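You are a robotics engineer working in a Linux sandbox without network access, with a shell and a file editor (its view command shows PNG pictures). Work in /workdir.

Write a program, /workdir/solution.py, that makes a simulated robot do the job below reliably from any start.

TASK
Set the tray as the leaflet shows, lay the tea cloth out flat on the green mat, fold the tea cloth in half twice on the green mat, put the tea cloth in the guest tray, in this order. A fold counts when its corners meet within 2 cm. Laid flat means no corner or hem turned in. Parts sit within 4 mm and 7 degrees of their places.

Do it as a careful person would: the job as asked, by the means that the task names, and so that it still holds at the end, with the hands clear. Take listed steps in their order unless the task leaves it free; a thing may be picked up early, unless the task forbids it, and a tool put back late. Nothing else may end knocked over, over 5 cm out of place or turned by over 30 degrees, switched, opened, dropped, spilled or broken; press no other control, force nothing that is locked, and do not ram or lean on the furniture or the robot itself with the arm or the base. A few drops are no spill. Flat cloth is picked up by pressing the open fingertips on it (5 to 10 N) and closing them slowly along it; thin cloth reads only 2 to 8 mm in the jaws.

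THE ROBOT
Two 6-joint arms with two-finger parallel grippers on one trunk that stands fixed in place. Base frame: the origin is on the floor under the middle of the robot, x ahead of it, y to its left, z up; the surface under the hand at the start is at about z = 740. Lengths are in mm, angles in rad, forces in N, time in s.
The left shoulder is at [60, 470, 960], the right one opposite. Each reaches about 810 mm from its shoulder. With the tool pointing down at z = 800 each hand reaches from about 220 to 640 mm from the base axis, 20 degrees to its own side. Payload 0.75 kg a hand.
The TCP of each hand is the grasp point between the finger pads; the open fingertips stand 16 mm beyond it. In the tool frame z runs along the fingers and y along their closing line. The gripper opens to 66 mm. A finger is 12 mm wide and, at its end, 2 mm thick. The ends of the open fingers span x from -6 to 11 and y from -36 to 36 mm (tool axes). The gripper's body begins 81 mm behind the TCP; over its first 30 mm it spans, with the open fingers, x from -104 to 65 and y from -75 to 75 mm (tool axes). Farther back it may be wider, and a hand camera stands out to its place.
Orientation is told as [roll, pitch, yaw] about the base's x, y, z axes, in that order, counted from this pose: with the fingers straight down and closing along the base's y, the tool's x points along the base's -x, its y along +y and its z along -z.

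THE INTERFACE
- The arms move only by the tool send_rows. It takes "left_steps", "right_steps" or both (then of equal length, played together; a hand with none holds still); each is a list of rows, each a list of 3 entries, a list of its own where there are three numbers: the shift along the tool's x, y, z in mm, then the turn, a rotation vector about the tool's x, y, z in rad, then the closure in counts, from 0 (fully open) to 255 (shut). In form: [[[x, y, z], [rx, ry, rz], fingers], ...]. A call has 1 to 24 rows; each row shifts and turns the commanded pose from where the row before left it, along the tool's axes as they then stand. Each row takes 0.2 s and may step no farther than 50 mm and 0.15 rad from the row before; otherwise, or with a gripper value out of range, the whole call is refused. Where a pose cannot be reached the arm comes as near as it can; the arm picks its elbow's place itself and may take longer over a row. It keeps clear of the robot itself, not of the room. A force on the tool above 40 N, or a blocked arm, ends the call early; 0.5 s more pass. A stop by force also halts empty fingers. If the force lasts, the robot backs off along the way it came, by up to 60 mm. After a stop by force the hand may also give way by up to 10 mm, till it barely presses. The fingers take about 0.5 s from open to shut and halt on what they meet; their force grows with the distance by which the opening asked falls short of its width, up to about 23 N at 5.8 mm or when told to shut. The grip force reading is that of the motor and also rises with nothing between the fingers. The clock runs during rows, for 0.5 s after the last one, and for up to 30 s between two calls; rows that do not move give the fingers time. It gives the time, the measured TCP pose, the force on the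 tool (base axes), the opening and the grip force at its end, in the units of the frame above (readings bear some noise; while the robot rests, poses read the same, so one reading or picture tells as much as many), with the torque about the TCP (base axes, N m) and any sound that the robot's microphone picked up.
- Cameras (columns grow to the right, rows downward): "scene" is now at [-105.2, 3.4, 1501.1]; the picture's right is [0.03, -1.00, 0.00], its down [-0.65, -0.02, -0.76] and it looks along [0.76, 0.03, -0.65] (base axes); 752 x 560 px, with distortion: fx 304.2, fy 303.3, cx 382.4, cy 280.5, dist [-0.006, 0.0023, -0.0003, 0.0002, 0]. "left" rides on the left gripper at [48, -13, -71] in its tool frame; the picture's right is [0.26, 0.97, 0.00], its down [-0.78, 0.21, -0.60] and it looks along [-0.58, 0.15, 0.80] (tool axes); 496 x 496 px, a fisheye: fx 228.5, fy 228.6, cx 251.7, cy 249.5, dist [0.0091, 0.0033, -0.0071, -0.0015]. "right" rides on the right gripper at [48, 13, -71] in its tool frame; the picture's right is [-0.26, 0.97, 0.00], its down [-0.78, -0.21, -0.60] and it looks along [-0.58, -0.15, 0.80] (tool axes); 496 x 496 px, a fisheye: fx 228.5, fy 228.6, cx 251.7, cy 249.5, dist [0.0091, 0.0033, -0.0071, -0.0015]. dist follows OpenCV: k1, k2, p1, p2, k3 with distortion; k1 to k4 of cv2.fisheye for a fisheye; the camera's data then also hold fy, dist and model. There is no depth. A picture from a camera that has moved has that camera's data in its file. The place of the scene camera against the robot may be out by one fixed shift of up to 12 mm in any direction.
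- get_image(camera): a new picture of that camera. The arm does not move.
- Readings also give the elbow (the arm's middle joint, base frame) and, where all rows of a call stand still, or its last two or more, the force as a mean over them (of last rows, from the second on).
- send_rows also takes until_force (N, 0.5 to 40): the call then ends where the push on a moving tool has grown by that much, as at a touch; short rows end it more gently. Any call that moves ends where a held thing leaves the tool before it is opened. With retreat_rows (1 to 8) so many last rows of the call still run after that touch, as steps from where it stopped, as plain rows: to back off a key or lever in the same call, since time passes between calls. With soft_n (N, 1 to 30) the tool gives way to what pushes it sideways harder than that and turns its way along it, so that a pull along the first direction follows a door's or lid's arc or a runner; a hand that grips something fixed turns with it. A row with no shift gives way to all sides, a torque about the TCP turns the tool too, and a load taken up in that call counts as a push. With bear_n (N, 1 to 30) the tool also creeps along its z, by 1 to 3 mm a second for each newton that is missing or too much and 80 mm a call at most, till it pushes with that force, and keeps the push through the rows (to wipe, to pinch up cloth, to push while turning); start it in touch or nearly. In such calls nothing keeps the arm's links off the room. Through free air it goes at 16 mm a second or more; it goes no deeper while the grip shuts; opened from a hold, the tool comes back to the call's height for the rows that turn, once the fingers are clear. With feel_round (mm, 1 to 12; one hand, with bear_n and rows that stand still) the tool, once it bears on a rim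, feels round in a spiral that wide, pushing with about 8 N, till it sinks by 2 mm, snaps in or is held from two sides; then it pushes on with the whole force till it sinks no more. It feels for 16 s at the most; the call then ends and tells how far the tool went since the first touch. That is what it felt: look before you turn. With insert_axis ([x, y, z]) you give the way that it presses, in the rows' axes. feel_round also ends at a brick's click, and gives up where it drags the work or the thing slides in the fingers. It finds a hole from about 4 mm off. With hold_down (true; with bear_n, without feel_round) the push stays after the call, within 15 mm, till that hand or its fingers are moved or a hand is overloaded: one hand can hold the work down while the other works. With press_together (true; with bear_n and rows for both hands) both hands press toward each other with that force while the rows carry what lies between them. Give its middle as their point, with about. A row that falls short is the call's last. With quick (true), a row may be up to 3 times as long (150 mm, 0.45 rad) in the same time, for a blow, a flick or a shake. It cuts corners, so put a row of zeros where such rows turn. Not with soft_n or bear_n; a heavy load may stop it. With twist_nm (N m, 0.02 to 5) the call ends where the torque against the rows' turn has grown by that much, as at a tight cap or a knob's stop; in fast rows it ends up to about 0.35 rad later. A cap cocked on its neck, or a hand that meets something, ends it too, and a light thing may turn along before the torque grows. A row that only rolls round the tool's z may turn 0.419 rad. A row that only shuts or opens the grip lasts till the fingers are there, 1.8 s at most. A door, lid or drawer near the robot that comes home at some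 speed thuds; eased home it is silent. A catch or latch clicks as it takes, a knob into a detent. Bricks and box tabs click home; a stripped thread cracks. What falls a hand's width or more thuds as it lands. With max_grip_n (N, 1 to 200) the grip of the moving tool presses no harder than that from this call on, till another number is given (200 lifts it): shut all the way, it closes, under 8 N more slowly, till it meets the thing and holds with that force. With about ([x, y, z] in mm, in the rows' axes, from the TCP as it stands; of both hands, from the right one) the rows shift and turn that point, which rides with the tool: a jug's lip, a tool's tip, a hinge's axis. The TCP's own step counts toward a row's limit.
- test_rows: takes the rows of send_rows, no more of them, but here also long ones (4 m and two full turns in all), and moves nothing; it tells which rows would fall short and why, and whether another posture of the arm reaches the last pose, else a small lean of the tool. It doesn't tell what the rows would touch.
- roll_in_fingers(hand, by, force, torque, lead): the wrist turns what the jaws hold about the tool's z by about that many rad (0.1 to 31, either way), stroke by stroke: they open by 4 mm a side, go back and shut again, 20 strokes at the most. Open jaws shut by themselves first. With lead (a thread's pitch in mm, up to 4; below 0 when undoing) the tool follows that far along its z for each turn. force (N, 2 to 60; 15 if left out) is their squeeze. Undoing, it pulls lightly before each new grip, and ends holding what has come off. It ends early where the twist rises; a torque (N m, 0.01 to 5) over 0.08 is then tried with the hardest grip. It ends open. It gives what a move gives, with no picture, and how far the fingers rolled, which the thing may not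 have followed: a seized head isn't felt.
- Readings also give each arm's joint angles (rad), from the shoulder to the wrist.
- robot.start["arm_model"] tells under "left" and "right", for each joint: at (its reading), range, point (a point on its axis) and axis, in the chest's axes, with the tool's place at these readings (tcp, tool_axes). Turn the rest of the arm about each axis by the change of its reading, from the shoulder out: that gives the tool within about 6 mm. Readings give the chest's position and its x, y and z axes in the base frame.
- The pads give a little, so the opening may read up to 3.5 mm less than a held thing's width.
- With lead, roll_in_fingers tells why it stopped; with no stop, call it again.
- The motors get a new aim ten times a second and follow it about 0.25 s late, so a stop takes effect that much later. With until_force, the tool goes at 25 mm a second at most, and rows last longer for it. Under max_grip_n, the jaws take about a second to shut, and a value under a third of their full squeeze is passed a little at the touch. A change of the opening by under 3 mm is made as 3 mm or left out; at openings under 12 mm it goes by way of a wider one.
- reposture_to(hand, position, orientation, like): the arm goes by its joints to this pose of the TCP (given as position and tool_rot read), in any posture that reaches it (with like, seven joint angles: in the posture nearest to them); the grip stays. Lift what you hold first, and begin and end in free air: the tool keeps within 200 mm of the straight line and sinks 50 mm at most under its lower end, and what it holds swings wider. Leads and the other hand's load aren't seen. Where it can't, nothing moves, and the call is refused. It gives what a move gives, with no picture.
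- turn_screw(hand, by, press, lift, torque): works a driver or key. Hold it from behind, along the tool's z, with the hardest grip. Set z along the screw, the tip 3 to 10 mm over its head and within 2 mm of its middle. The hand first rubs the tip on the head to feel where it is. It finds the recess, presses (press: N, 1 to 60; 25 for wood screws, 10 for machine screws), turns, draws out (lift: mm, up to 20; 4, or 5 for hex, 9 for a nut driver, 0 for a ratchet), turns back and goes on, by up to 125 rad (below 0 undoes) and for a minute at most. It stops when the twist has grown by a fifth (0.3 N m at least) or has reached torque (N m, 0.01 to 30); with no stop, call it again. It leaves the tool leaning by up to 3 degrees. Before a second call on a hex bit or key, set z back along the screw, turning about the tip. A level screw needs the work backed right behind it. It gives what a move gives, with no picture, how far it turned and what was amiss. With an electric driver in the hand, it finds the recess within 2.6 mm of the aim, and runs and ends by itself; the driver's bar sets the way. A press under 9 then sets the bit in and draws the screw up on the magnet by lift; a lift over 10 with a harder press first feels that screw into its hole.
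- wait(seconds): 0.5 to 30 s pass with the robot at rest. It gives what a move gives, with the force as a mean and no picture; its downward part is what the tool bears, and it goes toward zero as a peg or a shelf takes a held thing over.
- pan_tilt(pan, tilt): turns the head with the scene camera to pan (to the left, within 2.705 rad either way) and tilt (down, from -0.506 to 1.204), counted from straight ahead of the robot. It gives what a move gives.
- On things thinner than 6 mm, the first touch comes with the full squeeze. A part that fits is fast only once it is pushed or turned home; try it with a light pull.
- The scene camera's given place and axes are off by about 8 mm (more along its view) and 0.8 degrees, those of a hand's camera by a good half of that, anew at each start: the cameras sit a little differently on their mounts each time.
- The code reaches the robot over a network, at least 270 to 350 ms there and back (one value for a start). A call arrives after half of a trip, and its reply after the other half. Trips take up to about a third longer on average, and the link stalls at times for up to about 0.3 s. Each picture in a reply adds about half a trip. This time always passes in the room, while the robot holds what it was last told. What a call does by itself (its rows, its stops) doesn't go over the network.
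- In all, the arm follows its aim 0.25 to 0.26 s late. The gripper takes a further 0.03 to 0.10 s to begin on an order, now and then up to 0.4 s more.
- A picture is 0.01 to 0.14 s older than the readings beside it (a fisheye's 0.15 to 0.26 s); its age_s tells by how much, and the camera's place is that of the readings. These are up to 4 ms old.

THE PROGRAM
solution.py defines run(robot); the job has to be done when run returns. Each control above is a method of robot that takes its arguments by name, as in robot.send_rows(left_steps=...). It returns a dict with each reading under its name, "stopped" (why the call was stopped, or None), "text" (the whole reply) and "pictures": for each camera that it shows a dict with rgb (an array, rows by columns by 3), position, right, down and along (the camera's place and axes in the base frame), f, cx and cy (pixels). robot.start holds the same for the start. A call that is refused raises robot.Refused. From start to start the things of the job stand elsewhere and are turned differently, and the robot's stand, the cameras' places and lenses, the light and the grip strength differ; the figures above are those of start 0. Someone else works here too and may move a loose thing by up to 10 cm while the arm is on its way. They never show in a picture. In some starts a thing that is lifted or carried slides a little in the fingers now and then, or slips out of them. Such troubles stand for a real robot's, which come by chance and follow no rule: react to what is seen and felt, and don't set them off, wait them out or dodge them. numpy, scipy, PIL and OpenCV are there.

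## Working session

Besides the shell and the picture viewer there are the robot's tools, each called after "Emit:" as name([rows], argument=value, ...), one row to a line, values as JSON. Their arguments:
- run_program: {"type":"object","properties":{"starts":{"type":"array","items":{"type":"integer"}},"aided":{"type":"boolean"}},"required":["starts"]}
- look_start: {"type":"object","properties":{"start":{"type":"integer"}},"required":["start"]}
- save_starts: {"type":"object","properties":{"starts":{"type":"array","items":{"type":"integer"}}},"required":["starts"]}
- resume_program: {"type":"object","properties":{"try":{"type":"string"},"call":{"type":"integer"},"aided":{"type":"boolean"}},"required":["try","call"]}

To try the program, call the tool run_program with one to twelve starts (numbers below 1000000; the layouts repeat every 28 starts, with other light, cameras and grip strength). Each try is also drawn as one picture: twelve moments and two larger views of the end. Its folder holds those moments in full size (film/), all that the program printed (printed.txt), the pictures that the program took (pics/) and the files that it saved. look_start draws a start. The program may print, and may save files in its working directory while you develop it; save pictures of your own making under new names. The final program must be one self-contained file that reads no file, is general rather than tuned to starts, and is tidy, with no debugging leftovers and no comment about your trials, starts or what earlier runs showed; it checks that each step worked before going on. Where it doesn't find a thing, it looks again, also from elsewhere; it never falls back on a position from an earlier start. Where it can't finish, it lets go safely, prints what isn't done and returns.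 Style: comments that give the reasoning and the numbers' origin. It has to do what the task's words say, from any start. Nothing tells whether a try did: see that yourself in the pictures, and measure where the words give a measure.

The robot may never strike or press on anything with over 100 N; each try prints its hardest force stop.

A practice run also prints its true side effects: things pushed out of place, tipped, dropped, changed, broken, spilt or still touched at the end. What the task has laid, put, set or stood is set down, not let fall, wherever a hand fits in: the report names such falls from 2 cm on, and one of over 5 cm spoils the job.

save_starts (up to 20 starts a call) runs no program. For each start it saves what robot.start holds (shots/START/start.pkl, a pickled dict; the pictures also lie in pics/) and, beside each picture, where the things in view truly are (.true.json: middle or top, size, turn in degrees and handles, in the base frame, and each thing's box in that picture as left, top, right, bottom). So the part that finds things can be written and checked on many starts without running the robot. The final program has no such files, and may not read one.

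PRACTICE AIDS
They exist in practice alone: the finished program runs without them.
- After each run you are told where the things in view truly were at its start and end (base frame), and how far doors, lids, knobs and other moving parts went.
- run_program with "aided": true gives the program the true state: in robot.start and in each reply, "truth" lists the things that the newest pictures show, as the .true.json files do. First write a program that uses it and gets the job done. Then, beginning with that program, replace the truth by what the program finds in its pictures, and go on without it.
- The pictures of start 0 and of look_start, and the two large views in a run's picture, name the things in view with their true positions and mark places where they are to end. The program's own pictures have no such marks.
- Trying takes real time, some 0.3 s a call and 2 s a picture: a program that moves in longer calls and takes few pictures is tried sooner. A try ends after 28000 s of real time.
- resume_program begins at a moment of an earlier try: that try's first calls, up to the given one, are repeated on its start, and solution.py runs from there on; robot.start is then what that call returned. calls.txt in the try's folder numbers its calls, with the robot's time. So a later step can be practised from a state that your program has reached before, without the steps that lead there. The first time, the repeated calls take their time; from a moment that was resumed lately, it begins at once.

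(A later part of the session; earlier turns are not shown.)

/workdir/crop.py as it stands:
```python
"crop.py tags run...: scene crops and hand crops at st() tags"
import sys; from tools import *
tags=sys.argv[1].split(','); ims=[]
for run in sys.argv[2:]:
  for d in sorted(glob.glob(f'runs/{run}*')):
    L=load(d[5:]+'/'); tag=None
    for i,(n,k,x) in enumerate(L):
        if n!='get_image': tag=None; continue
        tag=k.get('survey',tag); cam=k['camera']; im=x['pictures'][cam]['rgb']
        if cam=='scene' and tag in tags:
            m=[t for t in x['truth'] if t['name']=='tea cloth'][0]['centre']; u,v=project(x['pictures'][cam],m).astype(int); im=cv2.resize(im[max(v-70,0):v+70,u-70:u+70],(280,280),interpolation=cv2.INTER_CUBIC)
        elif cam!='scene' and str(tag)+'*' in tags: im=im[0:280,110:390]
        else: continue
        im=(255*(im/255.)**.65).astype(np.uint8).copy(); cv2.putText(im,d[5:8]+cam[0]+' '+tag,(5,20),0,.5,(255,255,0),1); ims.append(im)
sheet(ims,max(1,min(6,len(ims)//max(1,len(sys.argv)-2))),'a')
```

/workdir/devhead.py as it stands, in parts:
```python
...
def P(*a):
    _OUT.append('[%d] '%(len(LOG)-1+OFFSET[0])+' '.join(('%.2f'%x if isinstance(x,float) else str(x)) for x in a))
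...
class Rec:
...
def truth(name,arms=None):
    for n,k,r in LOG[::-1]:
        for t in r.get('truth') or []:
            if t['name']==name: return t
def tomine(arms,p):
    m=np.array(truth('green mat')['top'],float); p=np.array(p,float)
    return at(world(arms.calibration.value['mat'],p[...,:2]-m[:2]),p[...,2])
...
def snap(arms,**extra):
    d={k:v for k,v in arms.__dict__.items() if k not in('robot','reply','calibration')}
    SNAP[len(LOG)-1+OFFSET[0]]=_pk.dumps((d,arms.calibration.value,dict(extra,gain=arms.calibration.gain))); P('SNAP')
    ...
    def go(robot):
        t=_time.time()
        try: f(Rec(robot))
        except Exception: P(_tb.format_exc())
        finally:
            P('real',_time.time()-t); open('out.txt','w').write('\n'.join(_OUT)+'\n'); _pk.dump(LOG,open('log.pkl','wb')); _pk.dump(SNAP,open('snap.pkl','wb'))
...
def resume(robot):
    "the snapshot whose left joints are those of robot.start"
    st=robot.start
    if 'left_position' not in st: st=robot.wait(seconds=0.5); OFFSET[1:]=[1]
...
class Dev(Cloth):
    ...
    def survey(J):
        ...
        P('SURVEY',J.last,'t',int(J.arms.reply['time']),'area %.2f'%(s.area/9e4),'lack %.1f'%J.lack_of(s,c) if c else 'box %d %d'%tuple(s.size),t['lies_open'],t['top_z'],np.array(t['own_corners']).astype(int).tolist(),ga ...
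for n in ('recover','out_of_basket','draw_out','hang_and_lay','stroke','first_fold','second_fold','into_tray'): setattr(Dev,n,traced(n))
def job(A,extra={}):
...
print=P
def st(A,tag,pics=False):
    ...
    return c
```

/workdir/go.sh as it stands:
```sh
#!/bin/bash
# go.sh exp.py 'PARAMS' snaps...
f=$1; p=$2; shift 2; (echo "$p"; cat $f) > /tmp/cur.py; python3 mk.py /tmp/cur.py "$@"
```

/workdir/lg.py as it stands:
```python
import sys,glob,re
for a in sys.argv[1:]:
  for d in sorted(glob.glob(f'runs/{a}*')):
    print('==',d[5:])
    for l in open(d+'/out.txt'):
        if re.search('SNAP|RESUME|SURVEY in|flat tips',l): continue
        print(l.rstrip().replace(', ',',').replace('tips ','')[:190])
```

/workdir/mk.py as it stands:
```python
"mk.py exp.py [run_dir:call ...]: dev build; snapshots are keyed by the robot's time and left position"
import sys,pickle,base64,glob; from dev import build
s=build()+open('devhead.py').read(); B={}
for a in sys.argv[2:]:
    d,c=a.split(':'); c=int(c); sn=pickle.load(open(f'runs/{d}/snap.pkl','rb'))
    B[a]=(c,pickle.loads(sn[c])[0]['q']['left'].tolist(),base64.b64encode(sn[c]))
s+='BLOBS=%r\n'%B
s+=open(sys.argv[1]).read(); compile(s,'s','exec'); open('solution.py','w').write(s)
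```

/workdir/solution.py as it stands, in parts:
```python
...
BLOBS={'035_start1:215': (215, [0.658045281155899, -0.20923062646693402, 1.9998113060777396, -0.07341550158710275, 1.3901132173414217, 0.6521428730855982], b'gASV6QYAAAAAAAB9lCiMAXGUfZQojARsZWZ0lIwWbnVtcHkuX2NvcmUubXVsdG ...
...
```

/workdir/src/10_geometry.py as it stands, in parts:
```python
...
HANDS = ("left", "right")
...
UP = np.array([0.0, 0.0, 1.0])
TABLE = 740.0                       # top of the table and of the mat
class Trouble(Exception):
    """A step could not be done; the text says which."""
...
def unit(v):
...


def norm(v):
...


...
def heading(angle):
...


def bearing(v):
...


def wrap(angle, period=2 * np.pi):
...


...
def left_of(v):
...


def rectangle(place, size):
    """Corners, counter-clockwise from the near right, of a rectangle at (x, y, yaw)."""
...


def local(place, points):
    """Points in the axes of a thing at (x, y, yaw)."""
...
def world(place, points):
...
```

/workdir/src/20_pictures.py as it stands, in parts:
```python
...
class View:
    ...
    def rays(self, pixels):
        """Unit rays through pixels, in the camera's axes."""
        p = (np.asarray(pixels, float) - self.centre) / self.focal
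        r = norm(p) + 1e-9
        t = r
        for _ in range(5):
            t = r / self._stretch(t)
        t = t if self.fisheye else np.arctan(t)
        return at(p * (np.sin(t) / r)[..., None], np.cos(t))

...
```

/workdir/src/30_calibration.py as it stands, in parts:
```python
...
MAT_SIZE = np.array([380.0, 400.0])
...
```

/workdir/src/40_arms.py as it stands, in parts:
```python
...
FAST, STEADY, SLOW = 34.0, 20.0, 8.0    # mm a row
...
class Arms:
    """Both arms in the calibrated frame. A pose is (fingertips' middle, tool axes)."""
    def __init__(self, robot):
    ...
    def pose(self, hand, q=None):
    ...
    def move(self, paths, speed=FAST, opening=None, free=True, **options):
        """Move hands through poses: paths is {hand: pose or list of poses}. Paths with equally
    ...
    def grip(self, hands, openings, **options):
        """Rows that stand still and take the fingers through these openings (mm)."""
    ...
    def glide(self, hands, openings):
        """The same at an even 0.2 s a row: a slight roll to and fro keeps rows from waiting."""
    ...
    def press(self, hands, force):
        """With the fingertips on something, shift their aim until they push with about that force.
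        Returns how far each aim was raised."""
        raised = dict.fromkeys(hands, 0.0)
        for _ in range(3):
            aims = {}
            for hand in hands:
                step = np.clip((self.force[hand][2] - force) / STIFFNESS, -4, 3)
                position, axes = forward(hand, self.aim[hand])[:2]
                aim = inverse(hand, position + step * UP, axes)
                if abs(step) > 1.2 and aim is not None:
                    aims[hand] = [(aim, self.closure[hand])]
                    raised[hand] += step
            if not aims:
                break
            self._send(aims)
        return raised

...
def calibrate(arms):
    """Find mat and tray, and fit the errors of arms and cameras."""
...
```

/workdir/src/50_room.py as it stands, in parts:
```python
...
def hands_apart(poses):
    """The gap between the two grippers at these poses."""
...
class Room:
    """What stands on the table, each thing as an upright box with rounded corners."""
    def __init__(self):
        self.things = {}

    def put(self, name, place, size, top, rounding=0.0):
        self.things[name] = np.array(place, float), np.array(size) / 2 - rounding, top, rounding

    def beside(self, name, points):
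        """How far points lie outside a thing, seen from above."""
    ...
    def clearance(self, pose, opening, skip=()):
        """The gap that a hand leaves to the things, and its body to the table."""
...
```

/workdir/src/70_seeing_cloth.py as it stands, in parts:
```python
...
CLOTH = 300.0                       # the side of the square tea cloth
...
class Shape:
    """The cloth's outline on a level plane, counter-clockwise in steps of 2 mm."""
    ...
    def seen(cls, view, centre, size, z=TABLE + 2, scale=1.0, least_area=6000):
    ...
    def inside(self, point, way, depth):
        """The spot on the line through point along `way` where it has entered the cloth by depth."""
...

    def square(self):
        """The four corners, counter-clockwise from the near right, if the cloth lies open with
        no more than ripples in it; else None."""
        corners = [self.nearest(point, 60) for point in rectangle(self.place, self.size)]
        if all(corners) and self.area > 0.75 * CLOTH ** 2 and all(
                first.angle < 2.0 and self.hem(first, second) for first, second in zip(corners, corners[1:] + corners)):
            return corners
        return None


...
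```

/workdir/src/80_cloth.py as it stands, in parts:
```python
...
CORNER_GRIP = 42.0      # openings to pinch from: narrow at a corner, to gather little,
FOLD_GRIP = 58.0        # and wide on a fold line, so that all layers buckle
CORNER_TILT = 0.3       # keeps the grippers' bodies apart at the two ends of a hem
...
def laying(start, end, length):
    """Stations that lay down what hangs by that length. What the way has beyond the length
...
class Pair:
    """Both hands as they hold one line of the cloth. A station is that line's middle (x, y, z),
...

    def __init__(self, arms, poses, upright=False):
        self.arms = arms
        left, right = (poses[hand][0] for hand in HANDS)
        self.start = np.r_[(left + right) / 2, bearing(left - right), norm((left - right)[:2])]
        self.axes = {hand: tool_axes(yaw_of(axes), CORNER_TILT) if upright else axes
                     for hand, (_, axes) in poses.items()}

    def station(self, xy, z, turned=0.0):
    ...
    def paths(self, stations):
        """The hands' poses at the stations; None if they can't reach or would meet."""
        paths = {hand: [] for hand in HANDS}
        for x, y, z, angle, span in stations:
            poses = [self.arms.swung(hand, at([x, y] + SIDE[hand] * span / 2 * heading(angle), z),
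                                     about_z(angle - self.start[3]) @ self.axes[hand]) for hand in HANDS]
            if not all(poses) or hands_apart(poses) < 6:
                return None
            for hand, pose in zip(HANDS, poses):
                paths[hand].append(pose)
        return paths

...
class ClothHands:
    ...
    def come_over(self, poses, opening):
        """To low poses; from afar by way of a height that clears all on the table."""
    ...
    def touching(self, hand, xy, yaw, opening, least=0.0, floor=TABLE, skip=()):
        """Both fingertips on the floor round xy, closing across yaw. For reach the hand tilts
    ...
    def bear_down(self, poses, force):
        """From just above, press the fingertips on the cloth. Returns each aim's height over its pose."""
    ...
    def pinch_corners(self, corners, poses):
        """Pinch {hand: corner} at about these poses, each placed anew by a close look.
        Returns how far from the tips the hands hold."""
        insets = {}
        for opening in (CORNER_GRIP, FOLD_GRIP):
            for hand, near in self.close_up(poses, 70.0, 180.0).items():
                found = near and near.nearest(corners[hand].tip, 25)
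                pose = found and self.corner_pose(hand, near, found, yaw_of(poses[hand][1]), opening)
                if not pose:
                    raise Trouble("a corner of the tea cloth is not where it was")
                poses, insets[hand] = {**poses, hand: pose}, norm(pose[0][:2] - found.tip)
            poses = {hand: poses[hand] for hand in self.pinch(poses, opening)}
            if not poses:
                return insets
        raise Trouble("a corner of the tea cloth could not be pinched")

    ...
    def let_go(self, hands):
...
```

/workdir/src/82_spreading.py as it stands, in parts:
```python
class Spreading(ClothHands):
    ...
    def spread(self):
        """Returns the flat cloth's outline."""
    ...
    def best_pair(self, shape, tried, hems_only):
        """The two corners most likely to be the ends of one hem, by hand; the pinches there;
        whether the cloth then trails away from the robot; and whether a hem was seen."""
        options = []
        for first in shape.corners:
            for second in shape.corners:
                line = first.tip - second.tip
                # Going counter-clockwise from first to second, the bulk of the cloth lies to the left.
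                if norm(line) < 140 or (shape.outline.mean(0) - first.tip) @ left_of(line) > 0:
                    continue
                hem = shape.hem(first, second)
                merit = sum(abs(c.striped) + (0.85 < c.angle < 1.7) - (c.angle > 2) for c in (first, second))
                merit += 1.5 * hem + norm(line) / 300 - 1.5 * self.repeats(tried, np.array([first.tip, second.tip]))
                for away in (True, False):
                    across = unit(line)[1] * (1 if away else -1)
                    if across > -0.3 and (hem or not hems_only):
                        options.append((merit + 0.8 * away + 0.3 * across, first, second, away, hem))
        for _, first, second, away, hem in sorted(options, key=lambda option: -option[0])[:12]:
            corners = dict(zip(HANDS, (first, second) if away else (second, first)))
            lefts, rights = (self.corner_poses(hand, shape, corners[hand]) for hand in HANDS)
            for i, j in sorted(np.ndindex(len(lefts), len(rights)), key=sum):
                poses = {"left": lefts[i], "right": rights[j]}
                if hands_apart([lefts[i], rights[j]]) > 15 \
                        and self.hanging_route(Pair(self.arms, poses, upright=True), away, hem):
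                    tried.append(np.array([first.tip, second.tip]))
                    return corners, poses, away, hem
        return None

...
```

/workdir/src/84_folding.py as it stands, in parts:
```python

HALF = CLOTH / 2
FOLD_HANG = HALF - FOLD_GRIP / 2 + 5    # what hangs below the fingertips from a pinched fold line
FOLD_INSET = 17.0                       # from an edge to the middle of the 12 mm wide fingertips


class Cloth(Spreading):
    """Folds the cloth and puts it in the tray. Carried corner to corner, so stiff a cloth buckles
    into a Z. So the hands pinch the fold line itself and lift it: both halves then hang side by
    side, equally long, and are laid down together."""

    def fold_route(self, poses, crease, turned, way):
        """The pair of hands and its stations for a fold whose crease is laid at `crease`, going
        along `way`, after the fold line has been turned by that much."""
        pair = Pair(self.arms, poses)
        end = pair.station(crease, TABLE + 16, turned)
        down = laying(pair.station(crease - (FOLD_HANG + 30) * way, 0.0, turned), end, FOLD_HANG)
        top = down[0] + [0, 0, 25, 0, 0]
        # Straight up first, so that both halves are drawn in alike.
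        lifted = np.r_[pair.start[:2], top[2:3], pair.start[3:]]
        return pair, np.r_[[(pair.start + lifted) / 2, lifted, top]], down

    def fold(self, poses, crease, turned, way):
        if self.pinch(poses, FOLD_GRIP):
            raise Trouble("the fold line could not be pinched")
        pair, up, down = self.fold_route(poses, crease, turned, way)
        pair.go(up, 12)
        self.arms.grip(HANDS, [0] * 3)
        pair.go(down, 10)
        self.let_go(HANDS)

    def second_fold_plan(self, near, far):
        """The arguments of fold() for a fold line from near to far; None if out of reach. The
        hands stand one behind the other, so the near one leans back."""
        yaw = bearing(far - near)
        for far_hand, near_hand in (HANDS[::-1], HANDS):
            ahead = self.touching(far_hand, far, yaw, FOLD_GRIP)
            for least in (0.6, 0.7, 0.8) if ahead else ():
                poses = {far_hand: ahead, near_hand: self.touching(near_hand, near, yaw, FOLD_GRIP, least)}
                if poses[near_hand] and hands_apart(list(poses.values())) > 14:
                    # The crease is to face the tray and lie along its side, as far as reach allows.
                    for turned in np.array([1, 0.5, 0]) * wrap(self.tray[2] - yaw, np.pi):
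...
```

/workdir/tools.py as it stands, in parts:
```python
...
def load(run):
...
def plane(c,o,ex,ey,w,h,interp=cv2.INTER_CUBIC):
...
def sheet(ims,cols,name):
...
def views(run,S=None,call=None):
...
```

```bash
cd /workdir && python3 lg.py 055 | cut -c1-200; ls runs | tail -30; python3 crop.py plain,dragged,lean,free 055
```

```text
== 055_start22
[134] shut ('l',4.4,[-131,25,3],[131,27,-1]) ('r',2.2,[-133,-25,1],[128,-20,3]) 762.00 => [[-261,-12],[-260,-16]]
[137] hang ('l',2.0,[-18,18,-133],[-5,20,-131]) ('r',2.2,[-7,-24,-136],[9,-14,-133]) 930.00 => [[-13,-3],[-16,-11]]
[142] plain ('l',2.0,[119,19,-13],[129,19,-13]) ('r',2.2,[121,-23,-15],[127,-16,-9]) 768.00 => [[-10,0],[-6,-7]]
[144] low ('l',2.0,[125,18,-4],[132,18,-4]) ('r',2.2,[129,-22,-3],[132,-17,2]) 759.00 => [[-7,0],[-3,-5]]
[146] dragged ('l',2.0,[130,16,-3],[133,17,-2]) ('r',2.2,[129,-24,-2],[131,-18,3]) 758.00 => [[-3,-1],[-2,-6]]
[152] brush50 ('l',2.0,[123,19,-12],[129,19,-11]) ('r',2.2,[124,-22,-13],[127,-14,-8]) 769.00 => [[-6,0],[-3,-8]]
[158] brush0 ('l',2.0,[116,19,-14],[124,20,-14]) ('r',2.2,[120,-22,-12],[124,-14,-7]) 768.00 => [[-8,-1],[-4,-8]]
[164] lean ('l',2.0,[126,17,-13],[132,18,-12]) ('r',2.2,[125,-20,-12],[132,-12,-7]) 766.00 => [[-6,-1],[-7,-8]]
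[166] low ('l',2.0,[133,17,-6],[133,19,-5]) ('r',2.2,[133,-21,-3],[134,-13,2]) 759.00 => [[0,-2],[-1,-8]]
[168] dragged ('l',2.0,[134,18,-6],[132,20,-5]) ('r',2.2,[136,-20,-2],[135,-12,2]) 759.00 => [[2,-2],[1,-8]]
[171] free ('l',24.0,[162,19,-68],[160,21,-67]) ('r',24.2,[165,-22,-67],[164,-14,-63]) 756.00 => [[2,-2],[1,-8]]
[173] real 171.08
034_start22
035_start1
035_start16
035_start17
035_start2
035_start21
035_start26
035_start8
035_start9
036_start1
037_start26
038_start22
039_start18
040_start1
041_start22
042_start1
043_start1
044_start1
045_start22
046_start26
047_start22
048_start22
049_start22
050_start1
051_start22
052_start18
053_start18
054_start18
055_start22
056_start26
```

View /workdir/v/a.png

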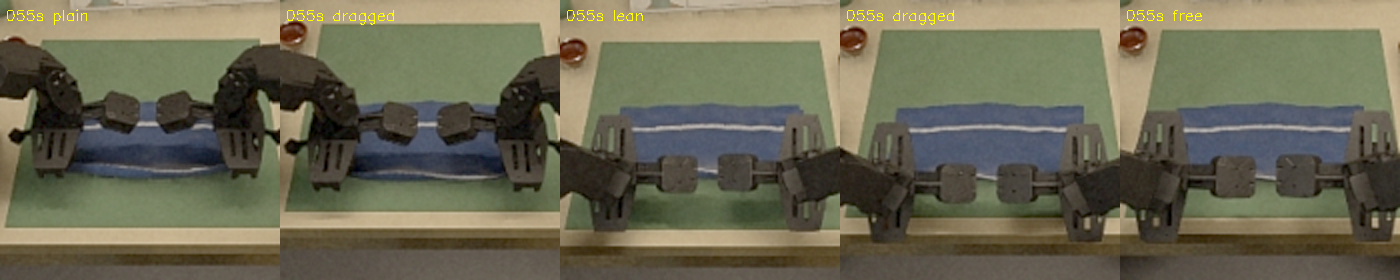

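```bash
cd /workdir && python3 - <<'E'
import re
def sub(f,a,b,n=1):
    s=open(f).read(); assert a in s,(f,a); open(f,'w').write(s.replace(a,b) if n==0 else s.replace(a,b,n))
sub('src/50_room.py','''        self.things = {}

''','''        self.things = {}
        self.put("deck", (-130, 0, 0), (600, 1600), 845.0)     # the robot's own, as the hand cameras show it

''')
sub('src/70_seeing_cloth.py','''    def square(self):''','''    def chords(self, across):
        """Cuts through the outline along `across`, clear of its two sides: their ends, (n, 2, 2)."""
        s, t = self.outline @ across, self.outline @ left_of(across)
        stations = np.linspace(t.min() + 30, t.max() - 30, 12)
        ends = np.array([[s[near].min(), s[near].max()] for near in abs(t - stations[:, None]) < self.STEP])
        return ends[..., None] * across + stations[:, None, None] * left_of(across)

    def halving(self, across, insets):
        """The two ends, right one first, of the line that halves those cuts, so far inside the outline."""
        middles = self.chords(across).mean(1)
        along = unit(middles[6:].mean(0) - middles[:6].mean(0))
        return np.array([self.inside(middles.mean(0) + (end - middles.mean(0) - 30 * way) @ way * way, way, inset)
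                         for end, way, inset in zip(middles[[0, -1]], (along, -along), insets)])

    def square(self):''')
sub('src/80_cloth.py','''FOLD_GRIP = 58.0        # and wide on a fold line, so that all layers buckle''','''WIDE_GRIP = 58.0        # and wide where it is crumpled, so that all layers buckle''')
sub('src/80_cloth.py','(CORNER_GRIP, FOLD_GRIP)','(CORNER_GRIP, WIDE_GRIP)')
sub('src/82_spreading.py','FOLD_GRIP','WIDE_GRIP')
sub('src/80_cloth.py','''    def __init__(self, arms, poses, upright=False):
        self.arms = arms''','''    def __init__(self, arms, room, poses, upright=False):
        self.arms, self.room = arms, room''')
sub('src/80_cloth.py','''            if not all(poses) or hands_apart(poses) < 6:''','''            if not all(poses) or hands_apart(poses) < 6 or min(self.room.clearance(pose, 0.0) for pose in poses) < 3:''')
sub('src/82_spreading.py','Pair(self.arms, ','Pair(self.arms, self.room, ',0)
sub('src/40_arms.py','''        for _ in range(3):
            aims = {}
            for hand in hands:
                step''','''        for _ in range(5):
            aims = {}
            for hand in hands:
                step''')
open('src/84_folding.py','w').write('''

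HALF = CLOTH / 2
FOLD_GRIP = 49.0        # the cloth buckles in steps of a sixth of 100 mm; this takes three of them
FOLD_HANG = HALF - 16   # what hangs below the fingertips from a pinched fold line
FOLD_INSET = 17.0       # from an edge to the middle of the 12 mm wide fingertips
HEM_INSET = 23.0        # the same at two hems, of which the lower may lie further in


class Cloth(Spreading):
    """Folds the cloth and puts it in the tray. Carried corner to corner, so stiff a cloth buckles
    into a Z. So the hands pinch the fold line itself and lift it: both halves then hang side by
    side, equally long, and are laid down together."""

    def fold_route(self, poses, crease, turned, way):
        """The pair of hands and its stations for a fold whose crease is laid at `crease`, going
        along `way`, after the fold line has been turned by that much."""
        pair = Pair(self.arms, self.room, poses)
        down = laying(pair.station(crease - (FOLD_HANG + 50) * way, 0.0, turned),
                      pair.station(crease - 30 * way, TABLE + 16, turned), FOLD_HANG - 6)
        # The lower half lags behind by the bend under the fingers; a low drag draws it level.
        down = np.r_[down, [pair.station(crease - back * way, TABLE + 5, turned) for back in (22, 0)]]
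        top = down[0] + [0, 0, 25, 0, 0]
        # Straight up first, so that both halves are drawn in alike.
        lifted = np.r_[pair.start[:2], top[2:3], pair.start[3:]]
        return pair, np.r_[[(pair.start + lifted) / 2, lifted, (lifted + top) / 2, top]], down

    def fold(self, poses, crease, turned, way):
        if self.pinch(poses, FOLD_GRIP):
            raise Trouble("the fold line could not be pinched")
        pair, up, down = self.fold_route(poses, crease, turned, way)
        pair.go(up, 12)
        self.arms.grip(HANDS, [0] * 3)
        pair.go(down, 10)
        self.let_go(HANDS)

    def second_fold_plan(self, near, far):
        """The arguments of fold() for a fold line from near to far; None if out of reach. The
        hands stand one behind the other, so the near one leans back."""
        yaw = bearing(far - near)
        for far_hand, near_hand in (HANDS[::-1], HANDS):
            ahead = self.touching(far_hand, far, yaw, FOLD_GRIP)
            for least in (0.6, 0.7, 0.8) if ahead else ():
                poses = {far_hand: ahead, near_hand: self.touching(near_hand, near, yaw, FOLD_GRIP, least)}
                if poses[near_hand] and hands_apart(list(poses.values())) > 14:
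                    # The crease is to face the tray and lie along its side, as far as reach allows.
                    for turned in np.array([1, 0.5, 0]) * wrap(self.tray[2] - yaw, np.pi):
                        way = -left_of(heading(yaw + turned))
                        for onward in (70, 100, 40):
                            crease = (near + far) / 2 + onward * way + [5, 0]
                            packet = crease - HALF / 2 * way + rectangle(np.r_[0, 0, yaw + turned], (HALF, HALF))
                            pair, up, down = self.fold_route(poses, crease, turned, way)
                            if self.margin(packet) > 5 and pair.paths(np.r_[up, down][::-1]):
                                return poses, crease, turned, way
                    break
        return None

    def margin(self, points):
        """How far points lie inside the mat and off the basket."""
        return min((MAT_SIZE / 2 - abs(local(self.mat, points))).min(), self.room.beside("basket", points).min())

    def first_fold_plan(self, poses):
        """The arguments of fold() that leave the cloth on the mat, turned as little as can be,
        and with the second fold within reach even if it lies 12 mm off."""
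        rim = np.concatenate([np.linspace([-HALF / 2, s * HALF], [HALF / 2, s * HALF], 4) for s in (-1, 1)])

        def cost(place):
            return (10 * max(15 - self.margin(world(place, rim)), 0) + 200 * abs(place[2])
                    + 0.2 * norm(place[:2] - [340, -35]))

        places = [self.mat + [x, y, yaw] for x in range(-100, 1, 20) for y in range(-80, 81, 8)
                  for yaw in np.arange(-0.8, 0.81, 0.2)]
        ends = np.array([[FOLD_INSET - HALF / 2, 0], [HALF / 2 - HEM_INSET, 0]])
        for place in sorted(places, key=cost)[:500]:
            if all(self.second_fold_plan(*world(place, ends + off)) for off in ([-12, 0], [12, 12], [12, -12])):
                turned = wrap(place[2] + np.pi / 2 - bearing(poses["left"][0] - poses["right"][0]))
                plan = poses, world(place, [HALF / 2 - FOLD_HANG, 0]), turned, -heading(place[2])
                pair, up, down = self.fold_route(*plan)
                if pair.paths(np.r_[up, down]):
                    return plan
        raise Trouble("the mat leaves no place to fold the tea cloth within reach")

    def first_fold(self, shape):
        right, left = shape.halving(heading(shape.place[2]), (FOLD_INSET, FOLD_INSET))
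        poses = {"left": self.touching("left", left, bearing(right - left), FOLD_GRIP),
                 "right": self.touching("right", right, bearing(left - right), FOLD_GRIP)}
        if not all(poses.values()):
            raise Trouble("there is no room to pinch the fold line")
        self.fold(*self.first_fold_plan(poses))

    def second_fold(self, shape):
        yaw = shape.place[2] if shape.size[0] < shape.size[1] else wrap(shape.place[2] + np.pi / 2, np.pi)
        plan = self.second_fold_plan(*shape.halving(-left_of(heading(yaw)), (FOLD_INSET, HEM_INSET)))
        if plan is None:
            raise Trouble("the second fold is out of reach")
        self.fold(*plan)
''')
s=open('devhead.py').read()
s=s.replace('''for n in ('recover',''','''    def bear_down(J,poses,force):
        r=Cloth.bear_down(J,poses,force); A=J.arms
        if J.last[:6] in('first_','second','into_t','out_of'):
            P('press',*[(h[0],'x %.1f y %.1f z %.1f roll %.1f tilt %.0f F %.0f up %.0f'%(*((A.pose(h)[0]-p)@R)[:2],(A.pose(h)[0]-p)[2],np.degrees(A.pose(h)[1][2,1]),np.degrees(np.arccos(-R[2,2])),A.force[h][2],r[h])) for h,(p,R) in poses.items()])
        return r
    def pinch(J,poses,opening,**k):
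        if J.last[:6]=='first_':
            C=tomine(J.arms,truth('tea cloth')['own_corners']); P('aim off',[round(float((C[np.argsort(norm(C-p))[:2]].mean(0)-p)@R[:,1]),1) for p,R in poses.values()])
        r=Cloth.pinch(J,poses,opening,**k); P('pinched',[J.arms.opening[h] for h in poses]); return r
    def fold(J,poses,crease,turned,way):
        P('fold',{h[0]:p[0][:2].round().tolist() for h,p in poses.items()},'crease',crease.round(),'turn %.2f'%turned,'way',way); Cloth.fold(J,poses,crease,turned,way)
for n in ('recover',''')
open('devhead.py','w').write(s)
E
cat > t10.py <<'E'
import sys,time,pickle,glob; from tools import *; import dev
S=dev.ns(); np.set_printoptions(precision=1,suppress=True,linewidth=200)
for a in sys.argv[1:]:
    run,call=a.split(':'); call=int(call); V,c,_=views(run,S,call); sn=pickle.loads(pickle.load(open(glob.glob(f'runs/{run}*')[0]+'/snap.pkl','rb'))[call])
    A=S.Arms.__new__(S.Arms); A.__dict__.update(sn[0]); A.calibration=c
    room=S.Room(); room.things.update(sn[2]['things']); J=S.Cloth(A,room)
    v=V[max(i for i in V if i<=call and V[i].name=='scene')]; sh=S.Shape.seen(v,J.mat[:2],(560,1300))
    J.fold=lambda poses,cr,t,w:print(a,'mat',J.mat,{h:p[0] for h,p in poses.items()},cr,t,w)
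    t=time.time(); J.first_fold(sh); print(time.time()-t)
E
python3 t10.py 035_start1/:215 035_start26:173 034_start22:122 033_start18:126 035_start8:294 2>&1 | tail -20
```

```text
Traceback (most recent call last):
  File "/workdir/t10.py", line 4, in <module>
    run,call=a.split(':'); call=int(call); V,c,_=views(run,S,call); sn=pickle.loads(pickle.load(open(glob.glob(f'runs/{run}*')[0]+'/snap.pkl','rb'))[call])
                                                                                                ~~~~^^^^^^^^^^^^^^^^^^^^^^^^^^^^^^^^^^^^^^^^^^^^^^^
FileNotFoundError: [Errno 2] No such file or directory: 'runs/035_start1/film/snap.pkl'
```

```bash
cd /workdir && sed -i "s|glob.glob(f'runs/{run}\*')\[0\]|glob.glob(f'runs/{run}'+'*'*(run[-1]!='/'))[0]|" t10.py && python3 t10.py 035_start1/:215 035_start26:173 034_start22:122 033_start18:126 035_start8:294 2>&1 | tail -20
```

```text
035_start1/:215 mat [467.5 -71.6  -0. ] {'left': array([463.8,  60.5, 740. ]), 'right': array([ 459.1, -201.6,  740. ])} [399. -22.] -0.5876663479592339 [-0.8  0.6]
7.4935383796691895
035_start26:173 mat [464.6 -67.3   0. ] {'left': array([462.8,  57.1, 740. ]), 'right': array([ 446.5, -203.6,  740. ])} [395.8 -42.1] -0.5344081899440498 [-0.8  0.6]
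7.4176554679870605
034_start22:122 mat [465.2  30.4  -0. ] {'left': array([435.5, 162.4, 740. ]), 'right': array([444.4, -97.8, 740. ])} [306.2  30.4] -0.03480682357884435 [-1.  0.]
1.015669345855713
033_start18:126 mat [463.6  29.9   0. ] {'left': array([430.3, 129.6, 740. ]), 'right': array([ 444.2, -132.8,  740. ])} [324.6  29.8] -0.0508942175890601 [-1. -0.]
0.8723218441009521
035_start8:294 mat [462.7 -71.    0. ] {'left': array([447.5,   6.4, 741.7]), 'right': array([ 447., -248.,  740.])} [394.  -61.7] -0.5976881120519169 [-0.8  0.6]
1.176435947418213
```

```bash
cd /workdir && cat > exp/e36.py <<'E'
@harness
def run(robot):
    if BLOBS: A,x=resume(robot)
    else: A=Arms(robot); calibrate(A); x={}
    J=job(A,x); s=J.spread(); J.first_fold(s); s=J.survey(); J.second_fold(s); J.survey()
E
python3 mk.py exp/e36.py 035_start1:215 035_start26:173 034_start22:122 033_start18:126
```

```text
(no output)
```

Emit:
resume_program(try="034_start22", call=122, aided=true)

```text
start 22: the program ran to its end; ended at 389 s after 37 calls; force stops 0; side effects: none; picture: runs/057_start22/film.png
truly, at the start (base frame, mm): drip bowl middle [605.0, 271.0, 755.0], turned -81.0 degrees; tea mug middle [740.0, 322.0, 777.0], turned 99.0 degrees; tea infuser middle [618.0, 445.0, 764.0], turned -53.0 degrees; mug lid middle [527.0, 377.0, 754.0], turned 92.0 degrees; tea cloth middle [361.0, 362.0, 760.0], its own corners [[282.0, 439.0, 750.0], [296.0, 270.0, 749.0], [430.0, 276.0, 745.0], [437.0, 454.0, 745.0]], 32% lying open; green mat top [465.0, 30.0, 740.0], turned -90.0 degrees; tray top [413.0, -300.0, 746.0], turned -90.0 degrees; bamboo basket middle [363.0, 362.0, 755.0], turned -88.0 degrees
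truly, at the end (base frame, mm): drip bowl middle [605.0, 271.0, 755.0], turned -81.0 degrees; tea mug middle [740.0, 322.0, 777.0], turned 99.0 degrees; tea infuser middle [618.0, 445.0, 764.0], turned -53.0 degrees; mug lid middle [527.0, 377.0, 754.0], turned 92.0 degrees; tea cloth middle [351.0, 58.0, 751.0], its own corners [[384.0, 118.0, 741.0], [458.0, 86.0, 741.0], [457.0, 114.0, 741.0], [352.0, 127.0, 741.0]], 31% lying open; green mat top [465.0, 30.0, 740.0], turned -90.0 degrees; tray top [413.0, -300.0, 746.0], turned -90.0 degrees; bamboo basket middle [363.0, 360.0, 755.0], turned -88.0 degrees; red tin middle [410.0, -970.0, 750.0], turned -90.0 degrees
```

Emit:
resume_program(try="035_start26", call=173, aided=true)

```text
start 26: the program ran to its end; ended at 495 s after 33 calls; force stops 0; side effects: none; picture: runs/058_start26/film.png
truly, at the start (base frame, mm): drip bowl middle [605.0, 430.0, 755.0], turned 135.0 degrees; tea mug middle [540.0, 234.0, 777.0], turned -115.0 degrees; tea infuser middle [593.0, 332.0, 764.0], turned 91.0 degrees; mug lid middle [712.0, 299.0, 754.0], turned 69.0 degrees; tea cloth middle [365.0, 235.0, 760.0], its own corners [[289.0, 315.0, 750.0], [296.0, 145.0, 749.0], [431.0, 147.0, 745.0], [445.0, 324.0, 745.0]], 32% lying open; green mat top [465.0, -70.0, 740.0], turned -90.0 degrees; tray top [413.0, -400.0, 746.0], turned -90.0 degrees; bamboo basket middle [367.0, 235.0, 755.0], turned -90.0 degrees; guest tray middle [460.0, -400.0, 748.0], turned 180.0 degrees
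truly, at the end (base frame, mm): drip bowl middle [605.0, 430.0, 755.0], turned 135.0 degrees; tea mug middle [540.0, 234.0, 777.0], turned -115.0 degrees; tea infuser middle [593.0, 332.0, 764.0], turned 91.0 degrees; mug lid middle [712.0, 299.0, 754.0], turned 69.0 degrees; tea cloth middle [446.0, -89.0, 746.0], its own corners [[562.0, -60.0, 741.0], [519.0, -50.0, 741.0], [529.0, -82.0, 742.0], [551.0, -84.0, 741.0]], 30% lying open; green mat top [465.0, -70.0, 740.0], turned -90.0 degrees; tray top [413.0, -400.0, 746.0], turned -90.0 degrees; guest tray middle [460.0, -400.0, 748.0], turned 180.0 degrees
```

```bash
cd /workdir; python3 lg.py 057 058
```

```text
== 057_start22
[124] > first_fold
[124] fold {'l': [435.0,162.0],'r': [445.0,-98.0]} crease [306.  30.] turn -0.04 way [-1.  0.]
[124] aim off [-3.8,2.3]
[128] press ('l','x -0.7 y 2.0 z 2.0 roll 0.3 tilt 0 F 7 up 3') ('r','x -4.4 y -1.2 z 1.9 roll -0.4 tilt 0 F 7 up -2')
[131] pinched [2.6,2.4]
[139] SURVEY first_fold t 338 area 0.48 box 156 306 0.52 756.00 [[443,-126,742],[446,-119,747],[444,172,742],[439,172,741]] [8,5,298,291,298,291]
[139] > second_fold
[139] fold {'l': [434.0,23.0],'r': [326.0,30.0]} crease [383. -13.] turn 0.06 way [-0. -1.]
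[146] press ('l','x -1.2 y 0.5 z 3.0 roll -0.3 tilt 2 F 8 up 4') ('r','x -3.3 y 3.6 z 1.9 roll 0.3 tilt 34 F 6 up -4')
[149] pinched [2.2,1.8]
[159] SURVEY second_fold t 388 area 0.29 box 172 174 0.31 781.00 [[384,118,741],[458,86,741],[457,114,741],[352,127,741]] [81,106,33,28,73,114]
[159] real 251.88
== 058_start26
[175] > first_fold
[175] fold {'l': [463.0,57.0],'r': [447.0,-204.0]} crease [396. -42.] turn -0.54 way [-0.8  0.6]
[175] aim off [-6.8,3.3]
[177] press ('l','x 0.2 y 1.1 z 1.8 roll 0.1 tilt 0 F 7 up -2') ('r','x -1.3 y -1.3 z 1.7 roll -0.1 tilt 0 F 7 up -2')
[180] pinched [2.9,2.3]
[189] SURVEY first_fold t 440 area 0.48 box 155 302 0.53 755.00 [[599,-6,741],[418,-239,741],[423,-243,741],[593,-8,743]] [295,290,6,6,295,290]
[189] > second_fold
[189] fold {'r': [497.0,-112.0],'l': [410.0,-52.0]} crease [ 418. -139.] turn 0.00 way [-0.6 -0.8]
[193] press ('r','x -3.2 y 1.7 z 1.8 roll 0.3 tilt 0 F 5 up -2') ('l','x -4.7 y -2.1 z 2.4 roll -0.3 tilt 34 F 6 up -4')
[196] pinched [2.7,2.1]
[206] SURVEY second_fold t 494 area 0.26 box 177 157 0.30 770.00 [[562,-60,741],[519,-50,741],[529,-82,742],[551,-84,741]] [44,22,26,34,40,47]
[206] real 256.71
```

```bash
cd /workdir && cat > fin.py <<'E'
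"fin.py tag,tag run...: plan views (scene) at surveys with true corners"
import sys; from tools import *
tags=sys.argv[1].split(','); ims=[]; size=int(sys.argv[2])
for run in sys.argv[3:]:
  for d in sorted(glob.glob(f'runs/{run}*')):
    for i,(n,k,x) in enumerate(load(d[5:]+'/')):
        if n=='get_image' and k.get('survey') in tags:
            t=[t for t in x['truth'] if t['name']=='tea cloth'][0]; c=x['pictures']['scene']; m=np.array(t['centre'],float); m[2]=742; s=size/300
            im=plane(c,m,[0,-s,0],[-s,0,0],300,300); im=(255*(im/255.)**.6).astype(np.uint8).copy()
            for L,p in zip('ABCD',t['own_corners']): cv2.putText(im,L,(int(150-(p[1]-m[1])/s)-4,int(150-(p[0]-m[0])/s)+4),0,.4,(255,0,0),1)
            cv2.putText(im,d[5:8]+d[14:]+':%d '%i+k['survey'],(5,15),0,.45,(255,255,0),1); ims.append(im)
sheet(ims,min(6,len(ims)),'a')
E
python3 fin.py first_,second 360 057 058; ls runs/057_start22/film
```

```text
00_290s.png
01_291s.png
02_292s.png
03_292s.png
04_313s.png
05_331s.png
06_339s.png
07_357s.png
08_377s.png
09_377s.png
10_389s.png
11_389s.png
```

View /workdir/v/a.png

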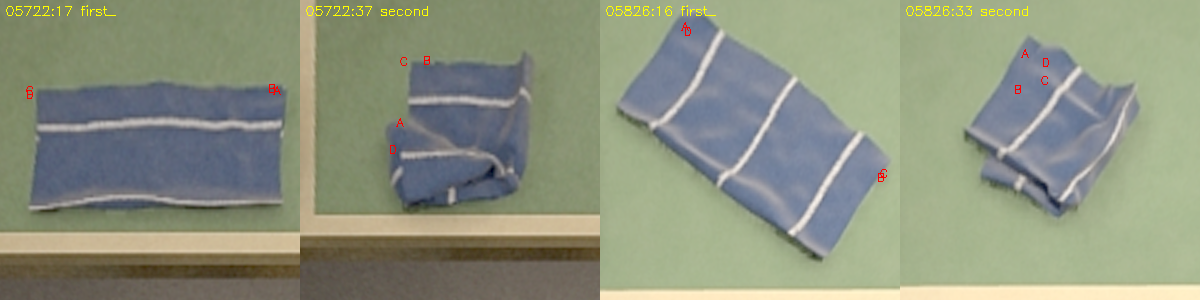

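View /workdir/runs/057_start22/film.png

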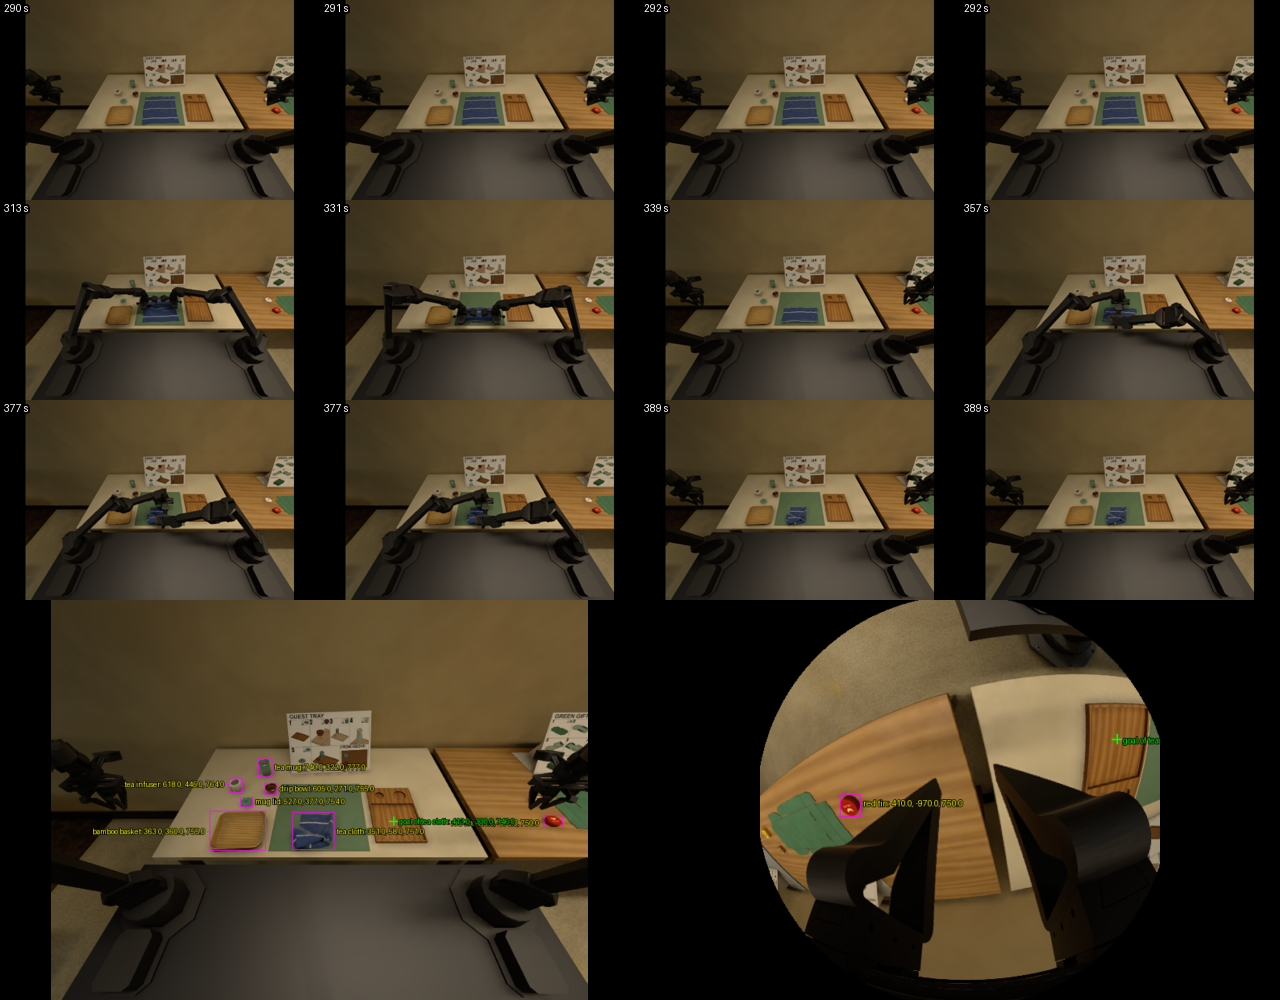

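```bash
cd /workdir && cat > exp/e37.py <<'E'
@harness
def run(robot):
    A,x=resume(robot); J=job(A,x); s=J.survey()
    def fold(poses,crease,turned,way):
        st(A,'before'); J.come_over({h:(p+30*UP,R) for h,(p,R) in poses.items()},W); J.last='second'; J.bear_down(poses,F); st(A,'press',1)
        A.glide(poses,np.linspace(W,14,9)[1:]); A.grip(poses,[0,0]); st(A,'shut',1)
        A.move({h:(p+20*UP,R) for h,(p,R) in poses.items()},SLOW); st(A,'l20',1)
        pair,up,down=J.fold_route(poses,crease,turned,way); pair.go(up[:1],12); st(A,'half',1); pair.go(up[1:],12); A.grip(HANDS,[0]*3); st(A,'hang',1)
        pair.go(down,10); st(A,'laid',1); J.let_go(HANDS)
    J.fold=fold; J.second_fold(s); J.survey()
E
./go.sh exp/e37.py 'W=49.;F=7' 057_start22:139 058_start26:189
```

```text
(no output)
```

Emit:
resume_program(try="057_start22", call=139, aided=true)

```text
start 22: the program ran to its end; ended at 404 s after 38 calls; force stops 0; side effects: none; picture: runs/059_start22/film.png
truly, at the start (base frame, mm): drip bowl middle [605.0, 271.0, 755.0], turned -81.0 degrees; tea mug middle [740.0, 322.0, 777.0], turned 99.0 degrees; tea infuser middle [618.0, 445.0, 764.0], turned -53.0 degrees; mug lid middle [527.0, 377.0, 754.0], turned 92.0 degrees; tea cloth middle [361.0, 362.0, 760.0], its own corners [[282.0, 439.0, 750.0], [296.0, 270.0, 749.0], [430.0, 276.0, 745.0], [437.0, 454.0, 745.0]], 32% lying open; green mat top [465.0, 30.0, 740.0], turned -90.0 degrees; tray top [413.0, -300.0, 746.0], turned -90.0 degrees; bamboo basket middle [363.0, 362.0, 755.0], turned -88.0 degrees
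truly, at the end (base frame, mm): drip bowl middle [605.0, 271.0, 755.0], turned -81.0 degrees; tea mug middle [740.0, 322.0, 777.0], turned 99.0 degrees; tea infuser middle [618.0, 445.0, 764.0], turned -53.0 degrees; mug lid middle [527.0, 377.0, 754.0], turned 92.0 degrees; tea cloth middle [348.0, 59.0, 748.0], its own corners [[344.0, 159.0, 741.0], [449.0, 81.0, 741.0], [456.0, 121.0, 741.0], [270.0, 168.0, 745.0]], 36% lying open; green mat top [465.0, 30.0, 740.0], turned -90.0 degrees; tray top [413.0, -300.0, 746.0], turned -90.0 degrees; bamboo basket middle [363.0, 360.0, 755.0], turned -88.0 degrees; red tin middle [410.0, -970.0, 750.0], turned -90.0 degrees
```

```bash
cd /workdir; python3 lg.py 059; python3 crop.py 'press*,shut*,l20*,half*,hang*,laid*' 059
```

```text
== 059_start22
[141] > second_fold
[142] before [[291,641,985],[292,-640,987]] w [31.9,32.6] C [[443,-126,742],[446,-119,747],[444,172,742],[439,172,741]] [8,5,298,291] 756.00
[145] press ('l','x -0.8 y -0.7 z 3.1 roll -0.4 tilt 2 F 8 up -2') ('r','x -2.2 y 1.6 z 1.9 roll 0.2 tilt 34 F 6 up -2')
[146] press [[435,23,743],[327,31,745]] w [48.8,48.6] C [[443,-126,743],[445,-120,747],[444,173,742],[439,172,741]] [6,5,298,293] 755.00
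[151] shut [[436,21,743],[330,33,746]] w [3.7,6.6] C [[424,-118,743],[429,-105,747],[460,148,741],[450,155,741]] [14,12,274,255] 765.00
[155] l20 [[433,24,755],[327,28,758]] w [2.2,2.2] C [[420,-116,742],[425,-103,746],[447,154,741],[437,162,741]] [14,13,279,258] 769.00
[159] half [[433,24,826],[325,31,832]] w [2.2,2.2] C [[412,-78,741],[425,-58,743],[435,112,741],[417,119,741]] [24,19,197,170] 843.00
[165] hang [[436,169,916],[329,173,919]] w [2.2,2.2] C [[329,151,741],[435,156,786],[425,182,785],[274,204,741]] [106,152,76,28] 930.00
[170] laid [[438,-15,751],[331,-3,753]] w [2.2,2.2] C [[343,153,741],[446,79,741],[452,117,741],[270,162,745]] [127,187,73,38] 770.00
[177] SURVEY second t 403 area 0.33 box 224 188 0.36 778.00 [[344,159,741],[449,81,741],[456,121,741],[270,168,745]] [131,192,75,41,118,199]
[177] real 192.23
```

View /workdir/v/a.png

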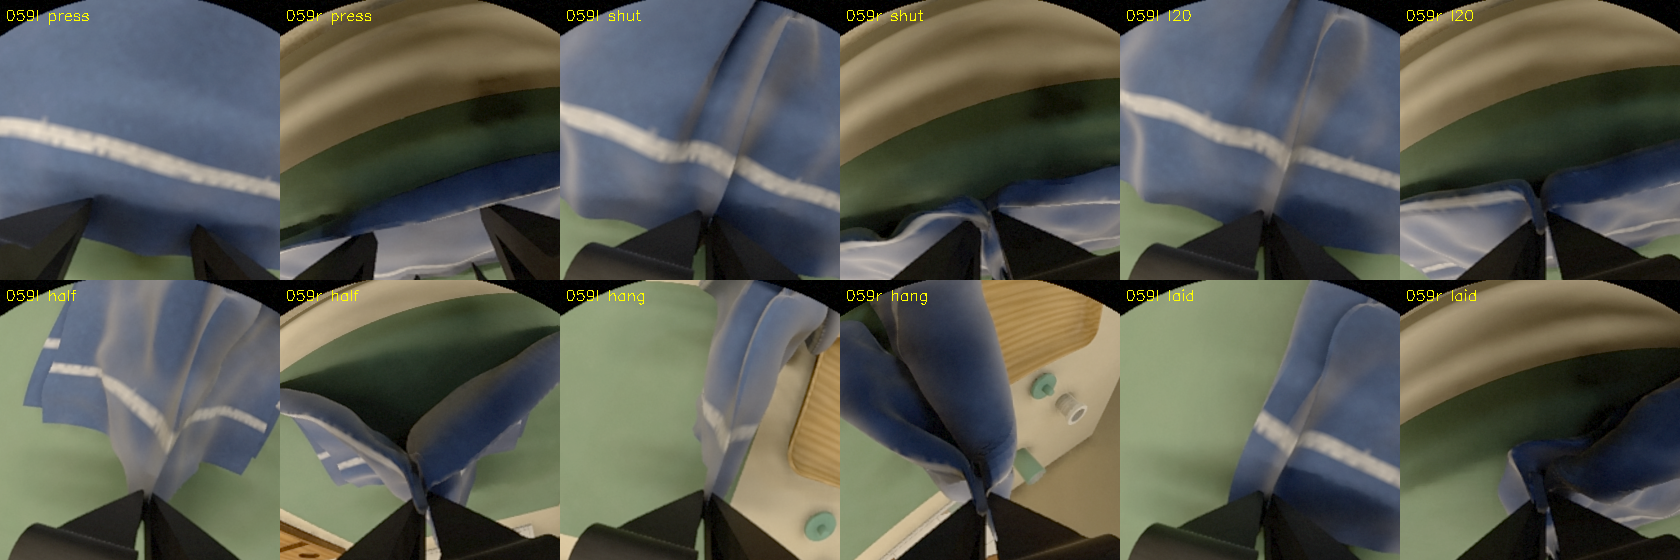

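```bash
cd /workdir && python3 lg.py 030 | cut -c1-220 | head -20; cat > exp/e38.py <<'E'
@harness
def run(robot):
    A,x=resume(robot); J=job(A,x); s=J.survey()
    globals().update(FOLD_GRIP=W)
    def fold(poses,crease,turned,way):
        J.come_over({h:(p+30*UP,R) for h,(p,R) in poses.items()},W); J.last='second'; J.bear_down(poses,F); c0=st(A,'press')
        A.glide(poses,np.linspace(W,14,N)[1:]); c1=st(A,'w14'); A.grip(poses,[0,0]); c2=st(A,'shut',1); P('gather',[(c[:,:2]-c0[:,:2])@way for c in (c1,c2)])
        A.move({h:(p+20*UP,R) for h,(p,R) in poses.items()},SLOW)
        pair,up,down=J.fold_route(poses,crease,turned,way); pair.go(up,12); A.grip(HANDS,[0]*3); st(A,'hang',1)
        pair.go(down,10); J.let_go(HANDS)
    J.fold=fold; J.second_fold(s); J.survey()
E
./go.sh exp/e38.py 'W=65.;F=7;N=12' 057_start22:139 058_start26:189
```

```text
== 030_start14
[162] CLOTH laid [[435,13,746],[432,5,741],[443,-5,744],[440,-2,749]] 0.24 781.00 {}
[162]    GAP [[-5.0,15.0,-3.0],[-11.0,10.0,-3.0],[3.0,8.0,5.0],[-3.0,3.0,5.0]]
[164] CLOTH opened [[435,13,746],[432,5,741],[443,-5,744],[440,-2,749]] 0.26 768.00 {}
[164]    GAP [[-5.0,15.0,-3.0],[-11.0,10.0,-3.0],[3.0,8.0,5.0],[-3.0,3.0,5.0]]
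[171] CLOTH free [[435,13,746],[432,5,741],[443,-5,744],[440,-2,749]] 0.27 768.00 {}
[171]    GAP [[-5.0,15.0,-3.0],[-11.0,10.0,-3.0],[3.0,8.0,5.0],[-3.0,3.0,5.0]]
[171] {'name': 'tea cloth','centre': [371.0,-71.0,745.0],'corners': [[293.0,-6.0,741.0],[303.0,-141.0,756.0],[451.0,-143.0,757.0],[435.0,13.0,746.0]],'top_z': 768.0,'own_corners': [[435.0,13
[174] real 93.13
```

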